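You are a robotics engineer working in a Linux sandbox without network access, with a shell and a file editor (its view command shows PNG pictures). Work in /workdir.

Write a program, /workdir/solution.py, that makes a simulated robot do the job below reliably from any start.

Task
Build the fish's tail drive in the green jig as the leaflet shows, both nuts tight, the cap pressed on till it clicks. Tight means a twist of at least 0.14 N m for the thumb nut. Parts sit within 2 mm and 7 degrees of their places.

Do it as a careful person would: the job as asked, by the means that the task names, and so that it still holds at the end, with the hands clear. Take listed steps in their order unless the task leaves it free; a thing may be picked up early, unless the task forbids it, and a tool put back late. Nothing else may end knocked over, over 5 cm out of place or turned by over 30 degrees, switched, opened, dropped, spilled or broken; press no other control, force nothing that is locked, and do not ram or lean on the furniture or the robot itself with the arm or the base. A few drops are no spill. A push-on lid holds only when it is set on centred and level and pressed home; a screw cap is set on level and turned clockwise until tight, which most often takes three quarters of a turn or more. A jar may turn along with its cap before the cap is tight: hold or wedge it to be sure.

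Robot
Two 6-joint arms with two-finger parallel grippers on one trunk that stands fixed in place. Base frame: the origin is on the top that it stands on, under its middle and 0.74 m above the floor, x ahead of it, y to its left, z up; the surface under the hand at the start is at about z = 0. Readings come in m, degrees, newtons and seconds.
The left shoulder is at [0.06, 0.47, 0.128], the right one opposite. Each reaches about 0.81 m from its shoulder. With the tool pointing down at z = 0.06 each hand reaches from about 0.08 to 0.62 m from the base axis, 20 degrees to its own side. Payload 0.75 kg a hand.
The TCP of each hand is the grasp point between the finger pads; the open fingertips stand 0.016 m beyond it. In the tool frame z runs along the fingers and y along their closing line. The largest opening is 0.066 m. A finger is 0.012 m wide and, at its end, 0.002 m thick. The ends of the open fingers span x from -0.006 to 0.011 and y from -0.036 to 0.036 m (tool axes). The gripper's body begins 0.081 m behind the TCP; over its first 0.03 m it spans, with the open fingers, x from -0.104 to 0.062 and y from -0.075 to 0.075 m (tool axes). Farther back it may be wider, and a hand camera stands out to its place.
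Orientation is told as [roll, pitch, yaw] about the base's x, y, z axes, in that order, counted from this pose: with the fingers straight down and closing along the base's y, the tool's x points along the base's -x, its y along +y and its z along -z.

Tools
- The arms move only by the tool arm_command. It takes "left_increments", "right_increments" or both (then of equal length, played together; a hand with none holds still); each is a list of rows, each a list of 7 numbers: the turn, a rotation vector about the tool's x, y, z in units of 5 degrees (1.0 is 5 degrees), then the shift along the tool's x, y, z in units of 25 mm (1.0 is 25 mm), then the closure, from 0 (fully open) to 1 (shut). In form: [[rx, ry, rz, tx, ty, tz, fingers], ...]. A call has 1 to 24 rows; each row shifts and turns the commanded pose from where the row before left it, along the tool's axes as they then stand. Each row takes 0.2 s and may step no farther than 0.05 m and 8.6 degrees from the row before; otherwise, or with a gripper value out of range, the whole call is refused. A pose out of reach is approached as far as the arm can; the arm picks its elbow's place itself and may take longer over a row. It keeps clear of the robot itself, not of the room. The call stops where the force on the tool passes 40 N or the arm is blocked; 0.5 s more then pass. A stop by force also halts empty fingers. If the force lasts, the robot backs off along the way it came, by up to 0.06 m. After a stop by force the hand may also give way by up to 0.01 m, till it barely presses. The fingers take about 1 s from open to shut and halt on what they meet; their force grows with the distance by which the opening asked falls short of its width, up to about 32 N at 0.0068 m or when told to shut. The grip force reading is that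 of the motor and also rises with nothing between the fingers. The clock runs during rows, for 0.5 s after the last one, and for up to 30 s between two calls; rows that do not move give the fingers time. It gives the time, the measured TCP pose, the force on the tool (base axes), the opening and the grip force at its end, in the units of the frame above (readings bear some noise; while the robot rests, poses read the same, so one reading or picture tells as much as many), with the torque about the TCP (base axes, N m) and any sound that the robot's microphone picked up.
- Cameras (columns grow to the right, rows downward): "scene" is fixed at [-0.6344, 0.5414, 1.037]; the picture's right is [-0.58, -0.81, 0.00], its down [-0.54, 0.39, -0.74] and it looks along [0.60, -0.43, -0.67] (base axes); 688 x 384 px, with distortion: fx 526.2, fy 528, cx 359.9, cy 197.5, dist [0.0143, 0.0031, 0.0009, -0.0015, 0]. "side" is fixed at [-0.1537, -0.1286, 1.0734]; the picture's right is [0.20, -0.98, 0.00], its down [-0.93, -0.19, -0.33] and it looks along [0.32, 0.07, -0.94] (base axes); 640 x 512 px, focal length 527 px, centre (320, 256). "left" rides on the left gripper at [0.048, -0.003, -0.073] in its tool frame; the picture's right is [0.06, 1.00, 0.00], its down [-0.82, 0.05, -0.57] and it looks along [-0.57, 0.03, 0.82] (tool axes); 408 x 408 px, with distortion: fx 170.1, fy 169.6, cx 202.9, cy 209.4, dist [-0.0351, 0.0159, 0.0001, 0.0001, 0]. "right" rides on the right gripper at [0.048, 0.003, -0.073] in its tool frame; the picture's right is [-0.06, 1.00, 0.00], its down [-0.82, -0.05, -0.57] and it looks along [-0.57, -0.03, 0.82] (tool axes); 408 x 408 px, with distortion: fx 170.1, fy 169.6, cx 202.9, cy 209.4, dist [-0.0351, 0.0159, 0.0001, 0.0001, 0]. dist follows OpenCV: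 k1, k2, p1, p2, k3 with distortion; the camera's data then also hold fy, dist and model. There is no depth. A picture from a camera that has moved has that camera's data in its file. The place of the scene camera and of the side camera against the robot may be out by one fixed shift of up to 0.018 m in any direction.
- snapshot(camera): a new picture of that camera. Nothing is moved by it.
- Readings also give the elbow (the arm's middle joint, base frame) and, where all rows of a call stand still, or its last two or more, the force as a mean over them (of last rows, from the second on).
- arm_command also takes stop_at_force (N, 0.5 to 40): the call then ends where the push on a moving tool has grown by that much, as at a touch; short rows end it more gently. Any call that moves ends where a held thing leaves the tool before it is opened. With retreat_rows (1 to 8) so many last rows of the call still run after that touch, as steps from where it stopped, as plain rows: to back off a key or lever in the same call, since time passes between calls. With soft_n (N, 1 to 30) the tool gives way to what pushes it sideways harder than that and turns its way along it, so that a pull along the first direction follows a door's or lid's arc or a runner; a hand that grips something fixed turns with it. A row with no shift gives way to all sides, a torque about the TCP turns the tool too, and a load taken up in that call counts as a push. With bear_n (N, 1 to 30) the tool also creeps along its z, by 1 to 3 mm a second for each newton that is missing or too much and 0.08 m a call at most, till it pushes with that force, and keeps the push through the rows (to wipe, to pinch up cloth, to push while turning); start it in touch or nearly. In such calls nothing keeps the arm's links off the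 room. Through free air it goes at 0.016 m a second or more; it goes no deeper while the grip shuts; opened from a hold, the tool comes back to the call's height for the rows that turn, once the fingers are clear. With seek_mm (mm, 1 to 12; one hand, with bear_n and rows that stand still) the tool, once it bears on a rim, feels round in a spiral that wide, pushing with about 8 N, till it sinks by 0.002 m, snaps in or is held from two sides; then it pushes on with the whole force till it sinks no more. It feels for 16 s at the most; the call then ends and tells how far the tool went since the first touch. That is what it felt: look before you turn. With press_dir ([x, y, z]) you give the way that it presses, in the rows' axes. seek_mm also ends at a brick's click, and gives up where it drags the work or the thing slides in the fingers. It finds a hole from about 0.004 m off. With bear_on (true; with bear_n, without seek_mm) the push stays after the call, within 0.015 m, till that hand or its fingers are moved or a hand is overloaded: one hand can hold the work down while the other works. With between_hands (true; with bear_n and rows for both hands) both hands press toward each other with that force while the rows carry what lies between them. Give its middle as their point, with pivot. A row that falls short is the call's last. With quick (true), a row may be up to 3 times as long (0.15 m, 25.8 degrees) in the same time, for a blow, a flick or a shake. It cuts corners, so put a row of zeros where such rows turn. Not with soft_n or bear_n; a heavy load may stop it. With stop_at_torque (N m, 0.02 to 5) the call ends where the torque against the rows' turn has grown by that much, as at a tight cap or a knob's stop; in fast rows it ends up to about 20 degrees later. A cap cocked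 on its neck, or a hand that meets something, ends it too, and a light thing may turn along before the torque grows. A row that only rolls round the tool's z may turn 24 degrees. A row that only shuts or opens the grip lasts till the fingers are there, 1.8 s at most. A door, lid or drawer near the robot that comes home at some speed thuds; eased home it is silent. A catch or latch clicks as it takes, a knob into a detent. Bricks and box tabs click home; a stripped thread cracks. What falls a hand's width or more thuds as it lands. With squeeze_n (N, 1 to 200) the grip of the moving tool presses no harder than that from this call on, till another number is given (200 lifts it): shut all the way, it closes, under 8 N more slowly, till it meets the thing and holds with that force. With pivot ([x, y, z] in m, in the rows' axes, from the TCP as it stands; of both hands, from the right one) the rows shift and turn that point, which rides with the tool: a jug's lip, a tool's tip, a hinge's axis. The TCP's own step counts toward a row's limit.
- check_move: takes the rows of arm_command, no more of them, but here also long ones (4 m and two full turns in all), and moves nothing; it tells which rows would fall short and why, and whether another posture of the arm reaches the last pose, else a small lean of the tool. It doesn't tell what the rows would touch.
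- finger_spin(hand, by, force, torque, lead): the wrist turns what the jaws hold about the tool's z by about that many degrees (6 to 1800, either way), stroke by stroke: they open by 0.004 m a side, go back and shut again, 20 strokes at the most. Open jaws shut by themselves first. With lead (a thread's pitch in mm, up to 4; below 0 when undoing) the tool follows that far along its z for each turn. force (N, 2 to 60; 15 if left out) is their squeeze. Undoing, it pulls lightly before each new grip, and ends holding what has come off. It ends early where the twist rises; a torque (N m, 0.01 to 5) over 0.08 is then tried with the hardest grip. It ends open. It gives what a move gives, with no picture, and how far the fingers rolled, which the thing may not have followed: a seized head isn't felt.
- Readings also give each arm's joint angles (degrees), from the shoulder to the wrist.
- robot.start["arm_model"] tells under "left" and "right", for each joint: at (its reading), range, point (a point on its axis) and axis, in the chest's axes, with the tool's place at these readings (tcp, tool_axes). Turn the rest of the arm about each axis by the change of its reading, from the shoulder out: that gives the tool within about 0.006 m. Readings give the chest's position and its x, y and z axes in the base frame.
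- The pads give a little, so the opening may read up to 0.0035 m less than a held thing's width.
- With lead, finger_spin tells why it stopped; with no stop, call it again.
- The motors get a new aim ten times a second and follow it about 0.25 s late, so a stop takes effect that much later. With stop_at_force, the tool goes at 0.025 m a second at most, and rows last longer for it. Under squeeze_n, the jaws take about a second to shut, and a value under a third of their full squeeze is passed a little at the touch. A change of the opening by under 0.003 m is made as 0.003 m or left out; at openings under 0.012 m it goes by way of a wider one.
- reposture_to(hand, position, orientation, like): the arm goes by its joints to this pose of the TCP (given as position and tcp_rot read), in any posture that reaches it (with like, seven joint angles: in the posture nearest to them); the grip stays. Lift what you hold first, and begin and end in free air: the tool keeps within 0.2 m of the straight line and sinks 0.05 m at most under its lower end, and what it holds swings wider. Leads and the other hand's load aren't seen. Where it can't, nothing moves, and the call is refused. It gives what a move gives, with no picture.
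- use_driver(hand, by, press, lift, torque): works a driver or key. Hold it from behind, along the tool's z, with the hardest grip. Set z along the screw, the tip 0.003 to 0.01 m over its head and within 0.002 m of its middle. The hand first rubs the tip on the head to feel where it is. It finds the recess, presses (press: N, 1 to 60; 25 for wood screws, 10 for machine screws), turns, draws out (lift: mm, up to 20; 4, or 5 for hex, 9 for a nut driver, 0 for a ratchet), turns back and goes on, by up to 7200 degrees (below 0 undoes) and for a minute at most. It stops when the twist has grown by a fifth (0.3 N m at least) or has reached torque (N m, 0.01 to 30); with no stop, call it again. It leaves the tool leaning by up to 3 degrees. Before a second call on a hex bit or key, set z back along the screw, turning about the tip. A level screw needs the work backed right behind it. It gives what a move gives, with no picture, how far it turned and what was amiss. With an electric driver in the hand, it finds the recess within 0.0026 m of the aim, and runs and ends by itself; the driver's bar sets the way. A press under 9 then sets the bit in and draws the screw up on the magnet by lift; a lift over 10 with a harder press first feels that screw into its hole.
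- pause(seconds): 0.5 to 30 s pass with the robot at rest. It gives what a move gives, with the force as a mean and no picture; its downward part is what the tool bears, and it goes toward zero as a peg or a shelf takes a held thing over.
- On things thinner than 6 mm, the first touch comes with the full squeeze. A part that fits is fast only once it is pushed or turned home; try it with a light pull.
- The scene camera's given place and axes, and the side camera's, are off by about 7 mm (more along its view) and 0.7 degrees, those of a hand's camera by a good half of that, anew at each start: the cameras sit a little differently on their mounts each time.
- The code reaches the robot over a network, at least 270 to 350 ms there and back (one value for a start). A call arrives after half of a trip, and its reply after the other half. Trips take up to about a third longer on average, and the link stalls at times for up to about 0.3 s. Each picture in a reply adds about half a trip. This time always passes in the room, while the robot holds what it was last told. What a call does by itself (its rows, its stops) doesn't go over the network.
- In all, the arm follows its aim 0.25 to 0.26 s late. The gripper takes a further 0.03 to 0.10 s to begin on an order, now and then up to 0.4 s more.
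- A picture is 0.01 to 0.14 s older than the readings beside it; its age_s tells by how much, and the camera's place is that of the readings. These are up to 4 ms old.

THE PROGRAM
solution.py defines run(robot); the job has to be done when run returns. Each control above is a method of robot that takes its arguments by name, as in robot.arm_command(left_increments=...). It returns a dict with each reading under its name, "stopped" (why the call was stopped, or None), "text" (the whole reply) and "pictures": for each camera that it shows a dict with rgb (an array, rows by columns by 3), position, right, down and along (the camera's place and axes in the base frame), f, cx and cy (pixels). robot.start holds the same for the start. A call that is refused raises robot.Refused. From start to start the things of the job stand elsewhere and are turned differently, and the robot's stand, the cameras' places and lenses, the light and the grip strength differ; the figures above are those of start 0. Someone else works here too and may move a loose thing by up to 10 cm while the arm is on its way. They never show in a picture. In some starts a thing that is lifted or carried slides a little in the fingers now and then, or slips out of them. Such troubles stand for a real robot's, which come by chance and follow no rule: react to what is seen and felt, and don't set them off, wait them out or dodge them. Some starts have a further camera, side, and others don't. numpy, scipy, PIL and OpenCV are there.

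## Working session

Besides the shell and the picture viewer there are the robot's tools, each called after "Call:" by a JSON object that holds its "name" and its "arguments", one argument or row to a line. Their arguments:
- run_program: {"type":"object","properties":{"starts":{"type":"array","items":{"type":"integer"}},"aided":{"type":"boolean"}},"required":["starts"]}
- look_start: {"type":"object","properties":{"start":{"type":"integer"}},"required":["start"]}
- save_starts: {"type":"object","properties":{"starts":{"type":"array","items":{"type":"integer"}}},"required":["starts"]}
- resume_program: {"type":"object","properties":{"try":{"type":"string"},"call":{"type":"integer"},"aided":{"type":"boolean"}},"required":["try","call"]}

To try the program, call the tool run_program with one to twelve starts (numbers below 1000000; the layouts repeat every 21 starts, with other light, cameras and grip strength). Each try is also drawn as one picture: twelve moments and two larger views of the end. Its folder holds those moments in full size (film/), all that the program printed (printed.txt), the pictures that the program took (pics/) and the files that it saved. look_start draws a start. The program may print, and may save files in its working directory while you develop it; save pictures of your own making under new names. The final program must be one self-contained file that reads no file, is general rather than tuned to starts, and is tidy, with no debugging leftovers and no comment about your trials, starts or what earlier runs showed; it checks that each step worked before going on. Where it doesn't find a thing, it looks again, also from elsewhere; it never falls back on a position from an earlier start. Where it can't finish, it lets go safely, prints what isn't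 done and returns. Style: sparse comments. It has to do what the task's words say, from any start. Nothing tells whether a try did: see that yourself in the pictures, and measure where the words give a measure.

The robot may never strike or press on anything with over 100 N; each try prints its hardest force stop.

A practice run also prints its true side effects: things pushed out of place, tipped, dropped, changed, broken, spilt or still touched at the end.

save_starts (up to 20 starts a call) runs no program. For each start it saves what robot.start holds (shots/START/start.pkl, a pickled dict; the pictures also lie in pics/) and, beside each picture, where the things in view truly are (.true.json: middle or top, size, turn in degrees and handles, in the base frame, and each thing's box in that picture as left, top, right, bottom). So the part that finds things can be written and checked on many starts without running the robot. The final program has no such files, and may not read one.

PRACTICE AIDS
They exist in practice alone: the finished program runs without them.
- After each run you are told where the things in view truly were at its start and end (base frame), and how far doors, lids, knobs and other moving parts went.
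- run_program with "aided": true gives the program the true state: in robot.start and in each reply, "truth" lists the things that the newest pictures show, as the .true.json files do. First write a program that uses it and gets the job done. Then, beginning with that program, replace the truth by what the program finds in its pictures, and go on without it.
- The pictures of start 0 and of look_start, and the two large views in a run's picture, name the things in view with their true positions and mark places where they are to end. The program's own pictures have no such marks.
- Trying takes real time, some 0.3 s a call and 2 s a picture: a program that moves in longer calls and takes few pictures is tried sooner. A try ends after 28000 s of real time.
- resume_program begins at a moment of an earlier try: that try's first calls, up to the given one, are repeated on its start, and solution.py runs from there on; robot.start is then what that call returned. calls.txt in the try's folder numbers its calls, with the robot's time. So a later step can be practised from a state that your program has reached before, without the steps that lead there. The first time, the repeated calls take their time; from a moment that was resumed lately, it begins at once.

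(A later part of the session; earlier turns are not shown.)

View /workdir/v/a.png

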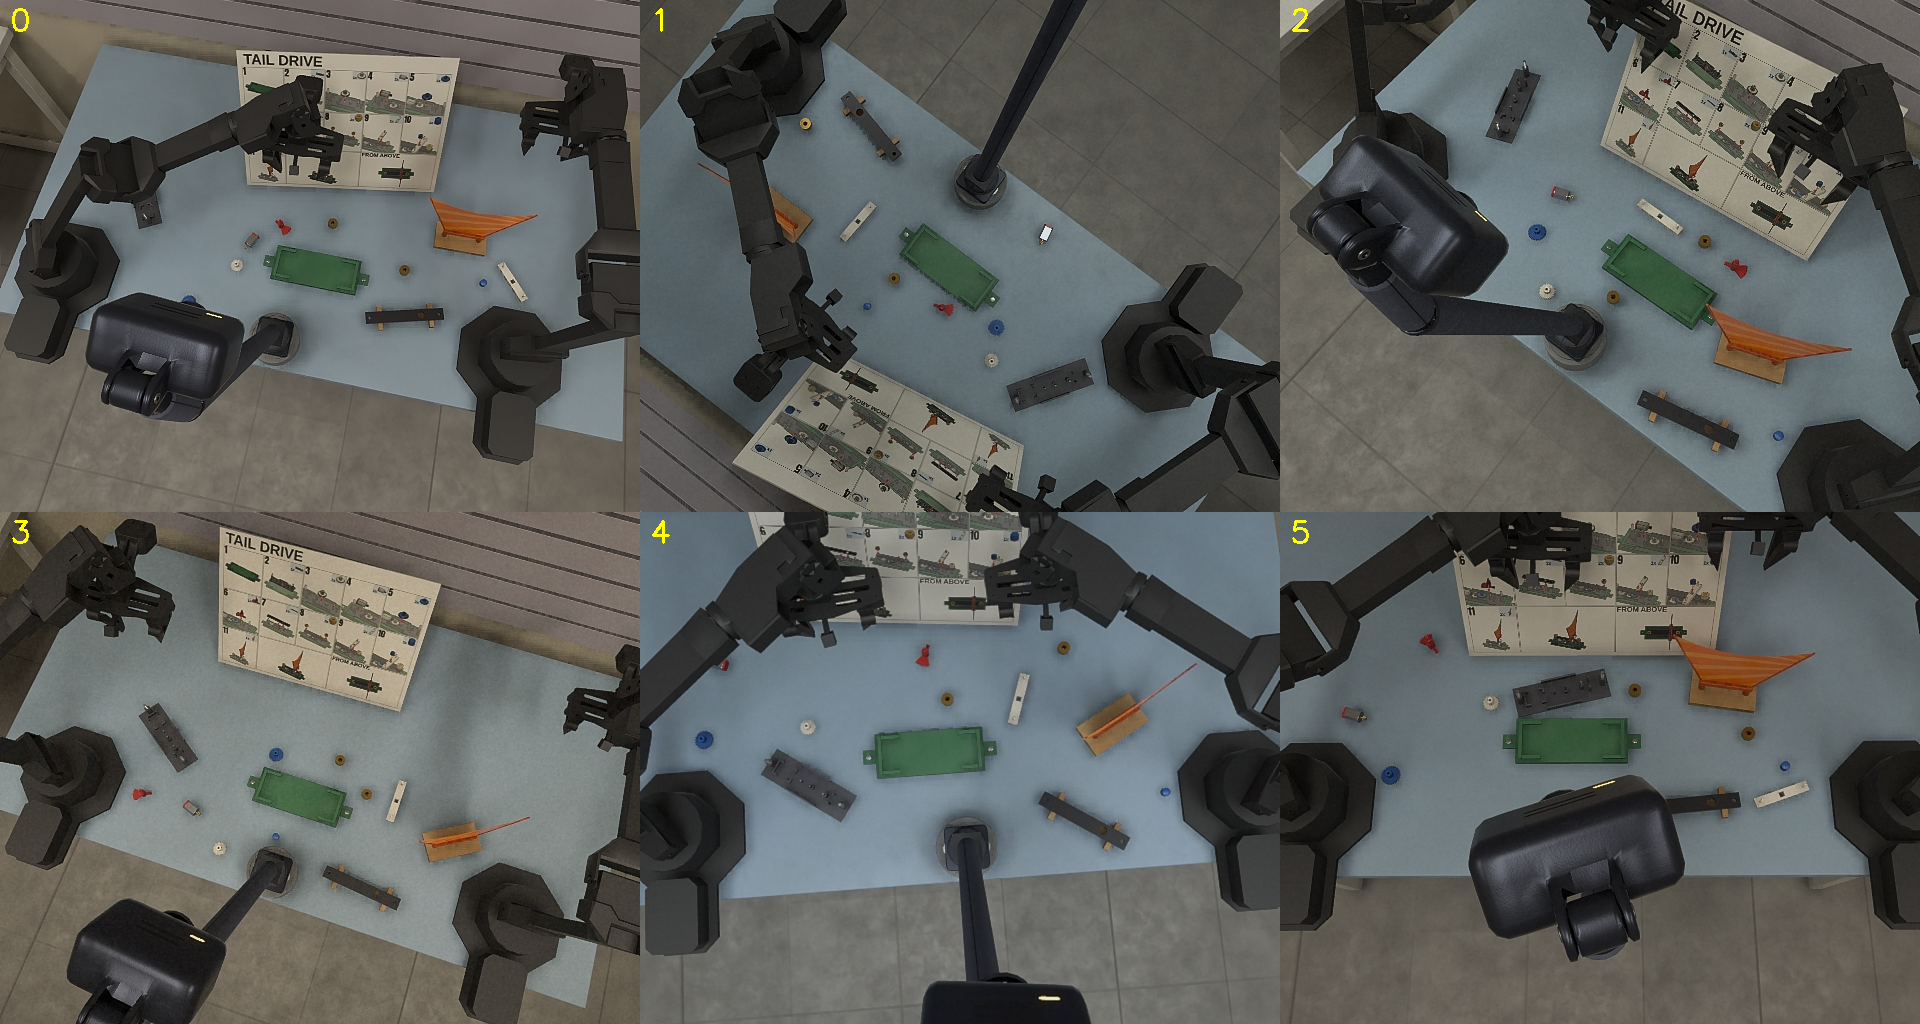

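```bash
cd /workdir; cat > tab.py <<'E'
import json,glob,pickle,numpy as np,os
for s in range(40):
    if not os.path.exists(f'shots/{s}/start.pkl'): continue
    st=pickle.load(open(f'shots/{s}/start.pkl','rb'))
    T={}
    for f in glob.glob(f'shots/{s}/pics/*.true.json'):
        for t in json.load(open(f))['things']:
            T[(t['name'],tuple(t['centre']))]=t
    print(s,list(st['pictures']),[ (st['pictures'][c]['position'].round(2).tolist(),st['pictures'][c]['rgb'].shape,st['pictures'][c]['f']) for c in st['pictures']], st['chest position'],st['left_position'],st['right_position'])
    if s<25:
        print('   ',' | '.join(f"{k[0]} {k[1][0]:.3f},{k[1][1]:.3f} {t['yaw']:.0f}" for k,t in sorted(T.items())))
E
python3 tab.py; python3 -c "
import cv2,numpy as np,os
ims=[]
for i in [0,1,2,3,4,5,6,7,8]:
    a=cv2.imread(f'shots/{i}/pics/000_scene.png'); cv2.putText(a,str(i),(10,30),0,1,(0,255,255),2); ims.append(cv2.resize(a,(688,384)))
cv2.imwrite('v/a.png',np.vstack([np.hstack(ims[:3]),np.hstack(ims[3:6]),np.hstack(ims[6:])]))
"
```

```text
0 ['scene', 'right', 'left', 'side'] [([-0.63, 0.54, 1.04], (384, 688, 3), 526.2), ([0.35, -0.43, 0.31], (408, 408, 3), 170.1), ([0.24, -0.0, 0.28], (408, 408, 3), 170.1), ([-0.15, -0.13, 1.07], (512, 640, 3), 526.7)] [-0.0, 0.0, 0.1282] [0.2878, 0.0036, 0.2105] [0.4022, -0.431, 0.2329]
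    bridge rest 0.102,-0.251 -75 | crown gear 0.142,0.118 126 | drive chassis 0.263,0.366 28 | drive motor 0.198,0.101 156 | fin arm 0.222,-0.462 128 | fin stand 0.297,-0.343 -89 | gear bridge 0.101,-0.248 -75 | leaflet 0.459,-0.049 -81 | middle gear 0.042,0.198 -156 | sector gear 0.249,0.045 57 | shaft cap 0.207,-0.402 -83 | tail fin 0.297,-0.343 1 | thumb nut 0.200,-0.234 122 | thumb nut 0.275,-0.065 89
1 ['scene', 'right', 'left', 'side'] [([-0.21, 0.52, 0.77], (384, 688, 3), 526.2), ([0.3, -0.05, 0.28], (408, 408, 3), 170.1), ([0.32, 0.32, 0.36], (408, 408, 3), 170.1), ([0.2, 0.09, 1.04], (512, 640, 3), 537.0)] [0.0001, 0.0001, 0.1278] [0.363, 0.3216, 0.2882] [0.3491, -0.0502, 0.2108]
    bridge rest 0.037,-0.237 -104 | crown gear 0.259,0.222 -55 | drive chassis 0.229,0.339 146 | drive motor 0.005,0.160 12 | fin arm 0.201,-0.144 87 | fin stand 0.279,-0.271 -90 | gear bridge 0.038,-0.235 -104 | leaflet 0.483,0.177 -79 | middle gear 0.203,0.192 -95 | sector gear 0.234,0.087 -70 | shaft cap 0.319,-0.030 -48 | tail fin 0.279,-0.271 0 | thumb nut 0.111,-0.340 176 | thumb nut 0.246,-0.021 -5
2 ['scene', 'right', 'left', 'side'] [([-0.7, 1.12, 1.2], (384, 688, 3), 526.2), ([0.27, -0.15, 0.32], (408, 408, 3), 170.1), ([0.33, 0.17, 0.29], (408, 408, 3), 170.1), ([-0.19, -0.2, 1.04], (512, 640, 3), 651.0)] [-0.0001, 0.0001, 0.128] [0.3779, 0.176, 0.2115] [0.3175, -0.1546, 0.2458]
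    bridge rest 0.002,-0.218 -78 | crown gear 0.038,0.090 -39 | drive chassis 0.292,0.372 19 | drive motor 0.196,0.179 -72 | fin arm 0.264,0.017 -3 | fin stand 0.148,-0.242 -72 | gear bridge 0.002,-0.216 -78 | leaflet 0.427,-0.016 -86 | middle gear 0.113,0.172 141 | sector gear 0.263,-0.140 98 | shaft cap 0.066,-0.342 153 | tail fin 0.148,-0.242 18 | thumb nut 0.094,-0.007 -92 | thumb nut 0.268,-0.073 16
3 ['scene', 'right', 'left', 'side'] [([-0.22, 0.43, 0.96], (384, 688, 3), 439.2), ([0.35, -0.47, 0.28], (408, 408, 3), 170.1), ([0.24, 0.3, 0.4], (408, 408, 3), 170.1), ([-0.05, -0.12, 1.12], (512, 640, 3), 544.1)] [-0.0001, -0.0, 0.128] [0.2884, 0.3034, 0.3263] [0.3956, -0.4709, 0.2035]
    crown gear 0.012,0.121 119 | drive chassis 0.202,0.313 -125 | drive motor 0.071,0.202 -109 | fin arm 0.219,-0.195 88 | fin stand 0.172,-0.326 -60 | gear bridge 0.027,-0.177 -96 | leaflet 0.504,0.065 -89 | middle gear 0.238,0.078 25 | sector gear 0.069,0.316 -67 | shaft cap 0.071,0.019 -161 | tail fin 0.172,-0.326 30 | thumb nut 0.213,-0.132 48 | thumb nut 0.266,-0.057 -135
4 ['scene', 'right', 'left', 'side'] [([-0.31, -0.48, 0.75], (384, 688, 3), 427.6), ([0.28, -0.12, 0.29], (408, 408, 3), 170.1), ([0.27, 0.16, 0.32], (408, 408, 3), 170.1), ([-0.0, 0.02, 1.07], (512, 640, 3), 631.1)] [0.0002, -0.0001, 0.1281] [0.3144, 0.1613, 0.2483] [0.3282, -0.1267, 0.2118]
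    bridge rest 0.029,-0.200 -123 | crown gear 0.225,0.255 63 | drive chassis 0.125,0.258 -125 | drive motor 0.349,0.408 70 | fin arm 0.247,-0.109 71 | fin stand 0.190,-0.265 -61 | gear bridge 0.030,-0.198 -123 | leaflet 0.494,0.081 -95 | middle gear 0.216,0.433 66 | sector gear 0.338,0.046 -20 | shaft cap 0.068,-0.343 45 | tail fin 0.190,-0.265 29 | thumb nut 0.254,0.013 -12 | thumb nut 0.330,-0.194 -132
5 ['scene', 'right', 'left', 'side'] [([-0.51, -0.65, 0.96], (384, 688, 3), 526.2), ([0.32, -0.19, 0.29], (408, 408, 3), 170.1), ([0.29, 0.09, 0.29], (408, 408, 3), 170.1), ([-0.16, 0.0, 1.01], (512, 640, 3), 643.5)] [0.0, 0.0001, 0.128] [0.3394, 0.0915, 0.211] [0.368, -0.1963, 0.2124]
    bridge rest 0.055,-0.141 -84 | crown gear 0.234,0.186 100 | drive chassis 0.252,0.068 -77 | drive motor 0.210,0.411 -108 | fin arm 0.073,-0.287 19 | fin stand 0.251,-0.203 -98 | gear bridge 0.055,-0.138 -84 | leaflet 0.416,0.017 -90 | middle gear 0.108,0.345 -16 | sector gear 0.343,0.296 -140 | shaft cap 0.120,-0.297 -65 | tail fin 0.251,-0.203 -8 | thumb nut 0.174,-0.240 -8 | thumb nut 0.252,-0.055 -40
6 ['scene', 'right', 'left', 'side'] [([-0.43, -0.5, 0.62], (384, 688, 3), 519.4), ([0.26, -0.16, 0.36], (408, 408, 3), 170.1), ([0.29, 0.11, 0.29], (408, 408, 3), 170.1), ([0.01, 0.11, 1.04], (512, 640, 3), 560.0)] [0.0002, 0.0001, 0.1281] [0.3333, 0.1147, 0.2114] [0.3118, -0.1646, 0.282]
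    bridge rest 0.094,-0.126 -69 | crown gear 0.270,0.239 151 | drive chassis 0.279,0.104 -50 | drive motor 0.197,0.405 -97 | fin arm 0.101,-0.297 6 | fin stand 0.210,-0.261 -83 | gear bridge 0.093,-0.124 -69 | leaflet 0.494,0.012 -98 | middle gear 0.100,0.183 -54 | sector gear 0.275,-0.021 50 | shaft cap 0.267,-0.136 -153 | tail fin 0.210,-0.261 7 | thumb nut 0.018,-0.160 -25 | thumb nut 0.058,-0.284 -6
7 ['scene', 'right', 'left', 'side'] [([-0.45, 0.63, 0.71], (384, 688, 3), 526.2), ([0.25, -0.41, 0.35], (408, 408, 3), 170.1), ([0.35, 0.47, 0.35], (408, 408, 3), 170.1), ([-0.08, -0.01, 1.13], (512, 640, 3), 426.0)] [-0.0002, -0.0, 0.128] [0.3964, 0.4708, 0.2726] [0.2935, -0.4079, 0.2777]
    bridge rest 0.026,-0.284 -92 | crown gear 0.076,0.066 -150 | drive chassis 0.067,0.201 91 | drive motor 0.162,0.193 -61 | fin arm 0.009,-0.116 -93 | fin stand 0.359,-0.245 -58 | gear bridge 0.026,-0.281 -92 | leaflet 0.468,0.100 -78 | middle gear 0.168,0.317 74 | sector gear 0.148,0.112 -108 | shaft cap 0.301,-0.382 -116 | tail fin 0.359,-0.245 32 | thumb nut 0.202,-0.334 -97 | thumb nut 0.268,-0.046 72
8 ['scene', 'right', 'left', 'side'] [([0.55, 0.62, 0.79], (384, 688, 3), 511.8), ([0.24, -0.38, 0.32], (408, 408, 3), 170.1), ([0.35, 0.47, 0.31], (408, 408, 3), 170.1), ([0.57, 0.27, 1.39], (512, 640, 3), 703.4)] [0.0001, 0.0001, 0.1279] [0.396, 0.4697, 0.237] [0.2868, -0.388, 0.2428]
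    bridge rest 0.264,0.186 60 | crown gear 0.064,-0.237 69 | drive chassis 0.214,-0.387 -107 | drive motor 0.295,-0.153 -59 | fin arm 0.030,-0.135 54 | gear bridge 0.263,0.184 60 | middle gear 0.252,-0.217 158 | sector gear 0.119,-0.336 146 | shaft cap 0.023,0.122 -164 | tail fin -0.030,0.267 167 | thumb nut -0.046,0.140 26 | thumb nut 0.074,0.086 -179
9 ['scene', 'right', 'left', 'side'] [([-0.33, -0.43, 0.82], (384, 688, 3), 380.6), ([0.24, -0.01, 0.28], (408, 408, 3), 170.1), ([0.35, 0.4, 0.35], (408, 408, 3), 170.1), ([-0.24, 0.08, 1.39], (512, 640, 3), 703.4)] [0.0002, 0.0, 0.128] [0.3922, 0.3984, 0.2763] [0.2884, -0.0138, 0.2103]
    bridge rest -0.039,-0.187 -67 | crown gear 0.208,0.345 92 | drive chassis 0.011,0.259 99 | drive motor 0.173,0.194 -137 | fin arm 0.232,0.039 142 | fin stand 0.228,-0.157 -50 | gear bridge -0.040,-0.185 -67 | leaflet 0.452,0.016 -89 | middle gear 0.236,0.418 39 | sector gear 0.264,0.268 -104 | shaft cap 0.060,-0.311 -19 | tail fin 0.228,-0.157 40 | thumb nut 0.038,-0.265 -167 | thumb nut 0.096,-0.270 74
10 ['scene', 'right', 'left', 'side'] [([-0.09, 0.68, 1.17], (384, 688, 3), 526.2), ([0.37, -0.35, 0.29], (408, 408, 3), 170.1), ([0.3, 0.02, 0.28], (408, 408, 3), 170.1), ([-0.1, 0.09, 1.39], (512, 640, 3), 674.7)] [0.0, -0.0, 0.1282] [0.3517, 0.0232, 0.2094] [0.4182, -0.3504, 0.2126]
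    bridge rest 0.031,-0.217 -108 | crown gear 0.184,0.331 154 | drive chassis 0.076,0.243 18 | drive motor 0.304,-0.040 -43 | fin arm 0.152,-0.270 31 | fin stand 0.277,-0.314 -94 | gear bridge 0.032,-0.215 -108 | leaflet 0.510,-0.066 -96 | middle gear 0.047,0.077 -111 | sector gear 0.246,-0.099 14 | shaft cap 0.322,-0.409 113 | tail fin 0.277,-0.314 -4 | thumb nut 0.035,-0.343 173 | thumb nut 0.146,-0.179 49
12 ['scene', 'right', 'left', 'side'] [([0.77, 0.61, 0.7], (384, 688, 3), 511.0), ([0.31, -0.41, 0.33], (408, 408, 3), 170.1), ([0.35, 0.47, 0.33], (408, 408, 3), 170.1), ([0.59, 0.37, 1.39], (512, 640, 3), 703.4)] [-0.0002, 0.0002, 0.128] [0.396, 0.4698, 0.2512] [0.3521, -0.4101, 0.2572]
    bridge rest 0.222,0.159 79 | crown gear 0.240,-0.430 78 | drive chassis 0.080,-0.227 -173 | drive motor 0.286,-0.296 44 | fin arm 0.105,0.191 -16 | gear bridge 0.222,0.156 79 | middle gear 0.050,-0.116 126 | sector gear 0.152,-0.319 32 | shaft cap 0.020,0.072 135 | tail fin 0.019,0.240 -179 | thumb nut 0.269,0.003 77 | thumb nut 0.320,0.218 -17
13 ['scene', 'right', 'left', 'side'] [([-0.48, -0.47, 0.68], (384, 688, 3), 526.2), ([0.23, -0.22, 0.4], (408, 408, 3), 170.1), ([0.24, -0.0, 0.28], (408, 408, 3), 170.1), ([-0.1, -0.4, 1.35], (512, 640, 3), 703.4)] [-0.0001, 0.0001, 0.128] [0.2876, 0.0001, 0.2104] [0.2735, -0.2244, 0.3307]
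    bridge rest 0.027,-0.174 -82 | crown gear 0.183,0.138 172 | drive chassis 0.226,0.297 -105 | drive motor 0.088,0.126 177 | fin arm 0.166,-0.327 -14 | fin stand 0.256,-0.372 -90 | gear bridge 0.026,-0.171 -82 | leaflet 0.475,0.055 -101 | middle gear 0.244,0.064 -118 | sector gear 0.259,-0.090 -17 | shaft cap 0.304,-0.218 158 | tail fin 0.256,-0.372 0 | thumb nut 0.098,-0.304 68 | thumb nut 0.244,-0.184 -166
14 ['scene', 'right', 'left', 'side'] [([-0.23, 0.51, 0.8], (384, 688, 3), 526.2), ([0.32, -0.2, 0.29], (408, 408, 3), 170.1), ([0.28, 0.14, 0.29], (408, 408, 3), 170.1), ([-0.1, -0.29, 1.03], (512, 640, 3), 619.6)] [0.0, 0.0001, 0.1279] [0.3232, 0.14, 0.2116] [0.3655, -0.1998, 0.2121]
    bridge rest 0.115,-0.279 -123 | crown gear 0.303,-0.045 -80 | drive chassis 0.182,0.199 50 | drive motor 0.255,0.342 86 | fin arm 0.265,-0.175 -154 | fin stand 0.282,-0.386 -69 | gear bridge 0.117,-0.276 -123 | leaflet 0.496,-0.016 -92 | middle gear 0.359,0.174 -154 | sector gear 0.029,0.140 -99 | shaft cap 0.005,-0.191 64 | tail fin 0.282,-0.386 21 | thumb nut -0.019,-0.309 -3 | thumb nut 0.063,0.074 82
15 ['scene', 'right', 'left', 'side'] [([-0.24, 0.45, 0.77], (384, 688, 3), 509.2), ([0.27, -0.27, 0.37], (408, 408, 3), 170.1), ([0.3, 0.07, 0.28], (408, 408, 3), 170.1), ([-0.16, -0.22, 1.02], (512, 640, 3), 703.4)] [-0.0001, 0.0, 0.128] [0.3448, 0.0694, 0.2106] [0.3207, -0.2686, 0.2951]
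    bridge rest 0.066,-0.272 -71 | crown gear 0.106,0.126 156 | drive chassis 0.173,0.260 105 | drive motor 0.240,-0.059 -85 | fin arm 0.316,0.022 -148 | fin stand 0.317,-0.355 -50 | gear bridge 0.065,-0.270 -71 | leaflet 0.490,-0.037 -87 | middle gear 0.049,0.090 -156 | sector gear 0.315,-0.115 40 | shaft cap 0.411,-0.366 89 | tail fin 0.314,-0.432 28 | thumb nut 0.186,-0.195 21 | thumb nut 0.318,-0.217 78
16 ['scene', 'right', 'left', 'side'] [([-0.12, 0.33, 0.85], (384, 688, 3), 444.5), ([0.25, -0.18, 0.35], (408, 408, 3), 170.1), ([0.3, 0.07, 0.29], (408, 408, 3), 170.1), ([-0.11, -0.25, 0.95], (512, 640, 3), 703.4)] [0.0, 0.0001, 0.128] [0.3439, 0.0776, 0.2107] [0.2997, -0.1867, 0.2785]
    bridge rest 0.079,-0.268 -89 | crown gear 0.334,-0.053 139 | drive chassis 0.107,0.179 157 | drive motor 0.088,0.051 -122 | fin arm 0.261,-0.079 17 | fin stand 0.210,-0.301 -88 | gear bridge 0.079,-0.266 -89 | leaflet 0.499,0.044 -87 | middle gear -0.029,0.167 -127 | sector gear 0.233,0.100 1 | shaft cap 0.138,-0.227 122 | tail fin 0.210,-0.301 2 | thumb nut 0.126,-0.359 -55 | thumb nut 0.360,-0.169 -78
17 ['scene', 'right', 'left', 'side'] [([-0.17, 0.32, 0.84], (384, 688, 3), 409.4), ([0.32, -0.2, 0.29], (408, 408, 3), 170.1), ([0.28, 0.12, 0.32], (408, 408, 3), 170.1), ([-0.07, -0.23, 0.98], (512, 640, 3), 544.8)] [0.0001, 0.0002, 0.1281] [0.3304, 0.1231, 0.2494] [0.365, -0.2022, 0.2123]
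    bridge rest 0.025,-0.172 -66 | crown gear 0.405,0.190 -82 | drive chassis 0.155,0.216 -81 | drive motor 0.229,0.084 77 | fin arm 0.187,-0.340 170 | fin stand 0.277,-0.372 -76 | gear bridge 0.024,-0.170 -66 | leaflet 0.475,-0.096 -93 | middle gear -0.007,0.154 70 | sector gear 0.292,0.129 52 | shaft cap 0.230,-0.149 -81 | tail fin 0.277,-0.372 14 | thumb nut 0.095,-0.308 18 | thumb nut 0.304,-0.184 93
18 ['scene', 'right', 'left', 'side'] [([-0.3, 0.51, 0.77], (384, 688, 3), 522.7), ([0.35, -0.24, 0.29], (408, 408, 3), 170.1), ([0.3, 0.07, 0.32], (408, 408, 3), 170.1), ([-0.12, -0.08, 1.05], (512, 640, 3), 615.3)] [-0.0001, 0.0, 0.1279] [0.3454, 0.0739, 0.2461] [0.3929, -0.2469, 0.2124]
    bridge rest 0.072,-0.177 -82 | crown gear 0.014,0.107 166 | drive chassis 0.244,0.276 -136 | drive motor 0.076,0.261 -25 | fin arm 0.167,-0.210 178 | fin stand 0.291,-0.318 -122 | gear bridge 0.072,-0.175 -82 | leaflet 0.501,-0.042 -88 | middle gear 0.063,0.110 -51 | sector gear 0.310,-0.012 32 | shaft cap 0.139,-0.287 2 | tail fin 0.291,-0.318 -32 | thumb nut 0.245,-0.016 18 | thumb nut 0.316,0.111 -151
19 ['scene', 'right', 'left', 'side'] [([-0.42, -0.58, 0.64], (384, 688, 3), 526.2), ([0.24, -0.3, 0.4], (408, 408, 3), 170.1), ([0.24, -0.01, 0.28], (408, 408, 3), 170.1), ([-0.18, -0.04, 1.37], (512, 640, 3), 703.4)] [-0.0001, -0.0001, 0.1279] [0.2888, -0.0072, 0.2105] [0.288, -0.3036, 0.3245]
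    bridge rest 0.050,-0.186 -92 | crown gear 0.252,-0.062 164 | drive chassis 0.099,0.176 36 | drive motor 0.310,0.039 -53 | fin arm 0.129,-0.289 -118 | fin stand 0.282,-0.356 -84 | gear bridge 0.050,-0.183 -92 | leaflet 0.466,0.123 -97 | middle gear 0.243,0.240 47 | sector gear 0.250,0.006 89 | shaft cap 0.444,-0.234 -110 | tail fin 0.282,-0.356 6 | thumb nut 0.349,-0.124 -169 | thumb nut 0.387,-0.210 112
20 ['scene', 'right', 'left', 'side'] [([-0.28, 0.39, 0.8], (384, 688, 3), 427.9), ([0.29, -0.09, 0.28], (408, 408, 3), 170.1), ([0.27, 0.16, 0.32], (408, 408, 3), 170.1), ([-0.0, -0.12, 1.02], (512, 640, 3), 550.3)] [-0.0, -0.0001, 0.1278] [0.313, 0.1632, 0.2419] [0.3391, -0.096, 0.2111]
    bridge rest 0.015,-0.194 -69 | crown gear 0.077,0.274 -51 | drive chassis 0.256,0.122 94 | drive motor 0.073,0.183 22 | fin arm 0.224,-0.152 22 | fin stand 0.305,-0.182 -101 | gear bridge 0.014,-0.192 -69 | leaflet 0.472,0.005 -91 | middle gear 0.012,0.100 -54 | sector gear 0.294,-0.013 -80 | shaft cap 0.167,-0.106 68 | tail fin 0.305,-0.182 -11 | thumb nut 0.088,0.016 76 | thumb nut 0.108,-0.345 129
21 ['scene', 'right', 'left', 'side'] [([-0.12, 0.46, 0.95], (384, 688, 3), 420.6), ([0.24, -0.3, 0.41], (408, 408, 3), 170.1), ([0.24, 0.01, 0.28], (408, 408, 3), 170.1), ([-0.07, -0.14, 1.1], (512, 640, 3), 545.3)] [0.0, -0.0001, 0.1279] [0.2875, 0.0164, 0.2105] [0.2929, -0.2989, 0.338]
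    bridge rest 0.102,-0.251 -75 | crown gear 0.142,0.118 126 | drive chassis 0.263,0.366 28 | drive motor 0.198,0.102 156 | fin arm 0.222,-0.462 129 | fin stand 0.297,-0.343 -89 | gear bridge 0.102,-0.248 -75 | leaflet 0.459,-0.049 -81 | middle gear 0.042,0.198 -156 | sector gear 0.249,0.045 57 | shaft cap 0.207,-0.402 -82 | tail fin 0.297,-0.343 1 | thumb nut 0.200,-0.234 122 | thumb nut 0.275,-0.065 89
22 ['scene', 'right', 'left', 'side'] [([-0.36, 0.44, 0.71], (384, 688, 3), 526.2), ([0.3, -0.04, 0.28], (408, 408, 3), 170.1), ([0.24, 0.21, 0.38], (408, 408, 3), 170.1), ([0.08, 0.03, 1.04], (512, 640, 3), 703.4)] [-0.0002, 0.0001, 0.128] [0.2816, 0.2148, 0.3082] [0.3497, -0.0469, 0.2106]
    bridge rest 0.037,-0.237 -104 | crown gear 0.259,0.222 -55 | drive chassis 0.229,0.339 146 | drive motor 0.005,0.160 12 | fin arm 0.201,-0.144 87 | fin stand 0.279,-0.271 -90 | gear bridge 0.038,-0.235 -104 | leaflet 0.483,0.177 -79 | middle gear 0.203,0.192 -95 | sector gear 0.234,0.087 -70 | shaft cap 0.319,-0.030 -48 | tail fin 0.279,-0.271 0 | thumb nut 0.111,-0.340 176 | thumb nut 0.246,-0.021 -5
23 ['scene', 'right', 'left', 'side'] [([-0.4, 0.54, 0.79], (384, 688, 3), 526.2), ([0.28, -0.13, 0.29], (408, 408, 3), 170.1), ([0.29, 0.1, 0.29], (408, 408, 3), 170.1), ([-0.12, -0.0, 1.09], (512, 640, 3), 625.7)] [0.0001, -0.0001, 0.128] [0.3361, 0.106, 0.2112] [0.3284, -0.1289, 0.2117]
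    bridge rest 0.002,-0.218 -78 | crown gear 0.038,0.090 -39 | drive chassis 0.292,0.372 19 | drive motor 0.196,0.179 -72 | fin arm 0.264,0.017 -3 | fin stand 0.148,-0.242 -72 | gear bridge 0.002,-0.216 -78 | leaflet 0.427,-0.016 -86 | middle gear 0.113,0.172 141 | sector gear 0.263,-0.140 98 | shaft cap 0.066,-0.342 153 | tail fin 0.148,-0.242 18 | thumb nut 0.094,-0.007 -92 | thumb nut 0.268,-0.073 16
24 ['scene', 'right', 'left', 'side'] [([-0.43, 0.58, 0.7], (384, 688, 3), 526.2), ([0.35, -0.47, 0.28], (408, 408, 3), 170.1), ([0.29, 0.38, 0.39], (408, 408, 3), 170.1), ([-0.06, -0.12, 1.12], (512, 640, 3), 544.9)] [-0.0, -0.0002, 0.128] [0.3359, 0.3823, 0.3124] [0.3955, -0.471, 0.2037]
    crown gear 0.012,0.121 119 | drive chassis 0.202,0.313 -125 | drive motor 0.071,0.202 -109 | fin arm 0.219,-0.195 88 | fin stand 0.172,-0.326 -60 | gear bridge 0.027,-0.177 -96 | leaflet 0.504,0.065 -89 | middle gear 0.238,0.078 25 | sector gear 0.069,0.316 -67 | shaft cap 0.071,0.019 -161 | tail fin 0.172,-0.326 30 | thumb nut 0.213,-0.132 48 | thumb nut 0.266,-0.057 -135
25 ['scene', 'right', 'left', 'side'] [([-0.42, -0.46, 0.66], (384, 688, 3), 465.7), ([0.3, -0.07, 0.28], (408, 408, 3), 170.1), ([0.33, 0.18, 0.29], (408, 408, 3), 170.1), ([-0.09, 0.18, 1.04], (512, 640, 3), 623.9)] [-0.0001, -0.0, 0.128] [0.3763, 0.1803, 0.2118] [0.3455, -0.0695, 0.211]
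26 ['scene', 'right', 'left', 'side'] [([-0.28, -0.51, 0.73], (384, 688, 3), 456.6), ([0.24, -0.21, 0.37], (408, 408, 3), 170.1), ([0.3, 0.06, 0.29], (408, 408, 3), 170.1), ([-0.12, 0.0, 1.02], (512, 640, 3), 648.8)] [-0.0002, 0.0001, 0.128] [0.3456, 0.0663, 0.21] [0.2839, -0.2107, 0.2925]
27 ['scene', 'right', 'left', 'side'] [([-0.35, -0.49, 0.71], (384, 688, 3), 493.3), ([0.26, -0.16, 0.33], (408, 408, 3), 170.1), ([0.29, 0.09, 0.29], (408, 408, 3), 170.1), ([-0.05, 0.04, 1.04], (512, 640, 3), 633.5)] [-0.0002, 0.0001, 0.1281] [0.3411, 0.0894, 0.2111] [0.3106, -0.166, 0.2517]
28 ['scene', 'right', 'left', 'side'] [([-0.46, 0.61, 0.72], (384, 688, 3), 526.2), ([0.24, -0.35, 0.33], (408, 408, 3), 170.1), ([0.35, 0.47, 0.33], (408, 408, 3), 170.1), ([-0.23, -0.11, 1.44], (512, 640, 3), 679.8)] [0.0, -0.0001, 0.128] [0.3963, 0.4709, 0.2563] [0.2923, -0.3518, 0.2612]
29 ['scene', 'right', 'left', 'side'] [([0.77, 0.49, 0.75], (384, 688, 3), 514.0), ([0.23, -0.39, 0.36], (408, 408, 3), 170.1), ([0.35, 0.47, 0.35], (408, 408, 3), 170.1), ([0.58, 0.25, 1.39], (512, 640, 3), 703.4)] [-0.0, 0.0001, 0.128] [0.3965, 0.4698, 0.2753] [0.2805, -0.3953, 0.2811]
30 ['scene', 'right', 'left', 'side'] [([-0.39, -0.48, 0.91], (384, 688, 3), 432.3), ([0.35, -0.47, 0.28], (408, 408, 3), 170.1), ([0.27, 0.32, 0.4], (408, 408, 3), 170.1), ([-0.3, 0.14, 1.45], (512, 640, 3), 702.2)] [-0.0, 0.0, 0.128] [0.3123, 0.3254, 0.3291] [0.3953, -0.4691, 0.2032]
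31 ['scene', 'right', 'left', 'side'] [([-0.22, -0.6, 0.77], (384, 688, 3), 430.2), ([0.28, -0.25, 0.33], (408, 408, 3), 170.1), ([0.24, 0.01, 0.29], (408, 408, 3), 170.1), ([-0.07, 0.03, 1.04], (512, 640, 3), 562.3)] [0.0001, 0.0002, 0.1279] [0.2884, 0.0113, 0.2107] [0.329, -0.2572, 0.2583]
32 ['scene', 'right', 'left', 'side'] [([0.27, -0.76, 0.64], (384, 688, 3), 465.2), ([0.23, -0.07, 0.28], (408, 408, 3), 170.1), ([0.26, 0.17, 0.35], (408, 408, 3), 170.1), ([-0.15, -0.08, 1.37], (512, 640, 3), 702.2)] [-0.0001, -0.0, 0.1279] [0.3075, 0.1739, 0.2721] [0.279, -0.0711, 0.2113]
33 ['scene', 'right', 'left', 'side'] [([0.81, 0.53, 0.74], (384, 688, 3), 526.2), ([0.24, -0.34, 0.32], (408, 408, 3), 170.1), ([0.35, 0.47, 0.31], (408, 408, 3), 170.1), ([0.47, 0.19, 1.09], (512, 640, 3), 548.4)] [-0.0001, -0.0001, 0.1279] [0.3957, 0.4695, 0.2376] [0.2861, -0.3427, 0.2435]
34 ['scene', 'right', 'left', 'side'] [([-0.36, -0.43, 0.83], (384, 688, 3), 526.2), ([0.26, -0.28, 0.38], (408, 408, 3), 170.1), ([0.24, -0.01, 0.28], (408, 408, 3), 170.1), ([-0.17, 0.28, 1.35], (512, 640, 3), 703.4)] [0.0, -0.0001, 0.1279] [0.2877, -0.0064, 0.21] [0.3054, -0.2862, 0.3063]
35 ['scene', 'right', 'left', 'side'] [([0.48, -0.77, 0.61], (384, 688, 3), 510.4), ([0.28, -0.12, 0.34], (408, 408, 3), 170.1), ([0.29, 0.1, 0.29], (408, 408, 3), 170.1), ([-0.23, -0.05, 1.02], (512, 640, 3), 689.2)] [-0.0001, 0.0001, 0.1279] [0.336, 0.1048, 0.2111] [0.3284, -0.1288, 0.2628]
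36 ['scene', 'right', 'left', 'side'] [([-0.4, 0.45, 0.64], (384, 688, 3), 526.2), ([0.31, -0.21, 0.29], (408, 408, 3), 170.1), ([0.29, 0.08, 0.29], (408, 408, 3), 170.1), ([-0.87, 1.71, 0.71], (512, 640, 3), 703.4)] [-0.0001, -0.0, 0.128] [0.3412, 0.0868, 0.2107] [0.3571, -0.2151, 0.2126]
37 ['scene', 'right', 'left', 'side'] [([-0.34, 0.42, 0.64], (384, 688, 3), 438.7), ([0.25, -0.19, 0.38], (408, 408, 3), 170.1), ([0.3, 0.04, 0.28], (408, 408, 3), 170.1), ([0.01, -0.17, 0.99], (512, 640, 3), 642.3)] [0.0001, -0.0, 0.1281] [0.35, 0.0438, 0.2101] [0.2929, -0.1972, 0.3018]
38 ['scene', 'right', 'left', 'side'] [([-0.23, 0.43, 0.73], (384, 688, 3), 439.9), ([0.32, -0.18, 0.29], (408, 408, 3), 170.1), ([0.29, 0.11, 0.33], (408, 408, 3), 170.1), ([-0.11, -0.13, 0.98], (512, 640, 3), 665.3)] [0.0001, -0.0002, 0.128] [0.3339, 0.1128, 0.2527] [0.3717, -0.1895, 0.2121]
39 ['scene', 'right', 'left', 'side'] [([-0.22, 0.41, 0.89], (384, 688, 3), 513.1), ([0.32, -0.19, 0.29], (408, 408, 3), 170.1), ([0.29, 0.11, 0.33], (408, 408, 3), 170.1), ([0.13, -0.15, 1.06], (512, 640, 3), 533.3)] [0.0, 0.0, 0.1278] [0.3351, 0.1119, 0.254] [0.3717, -0.1903, 0.2122]
```

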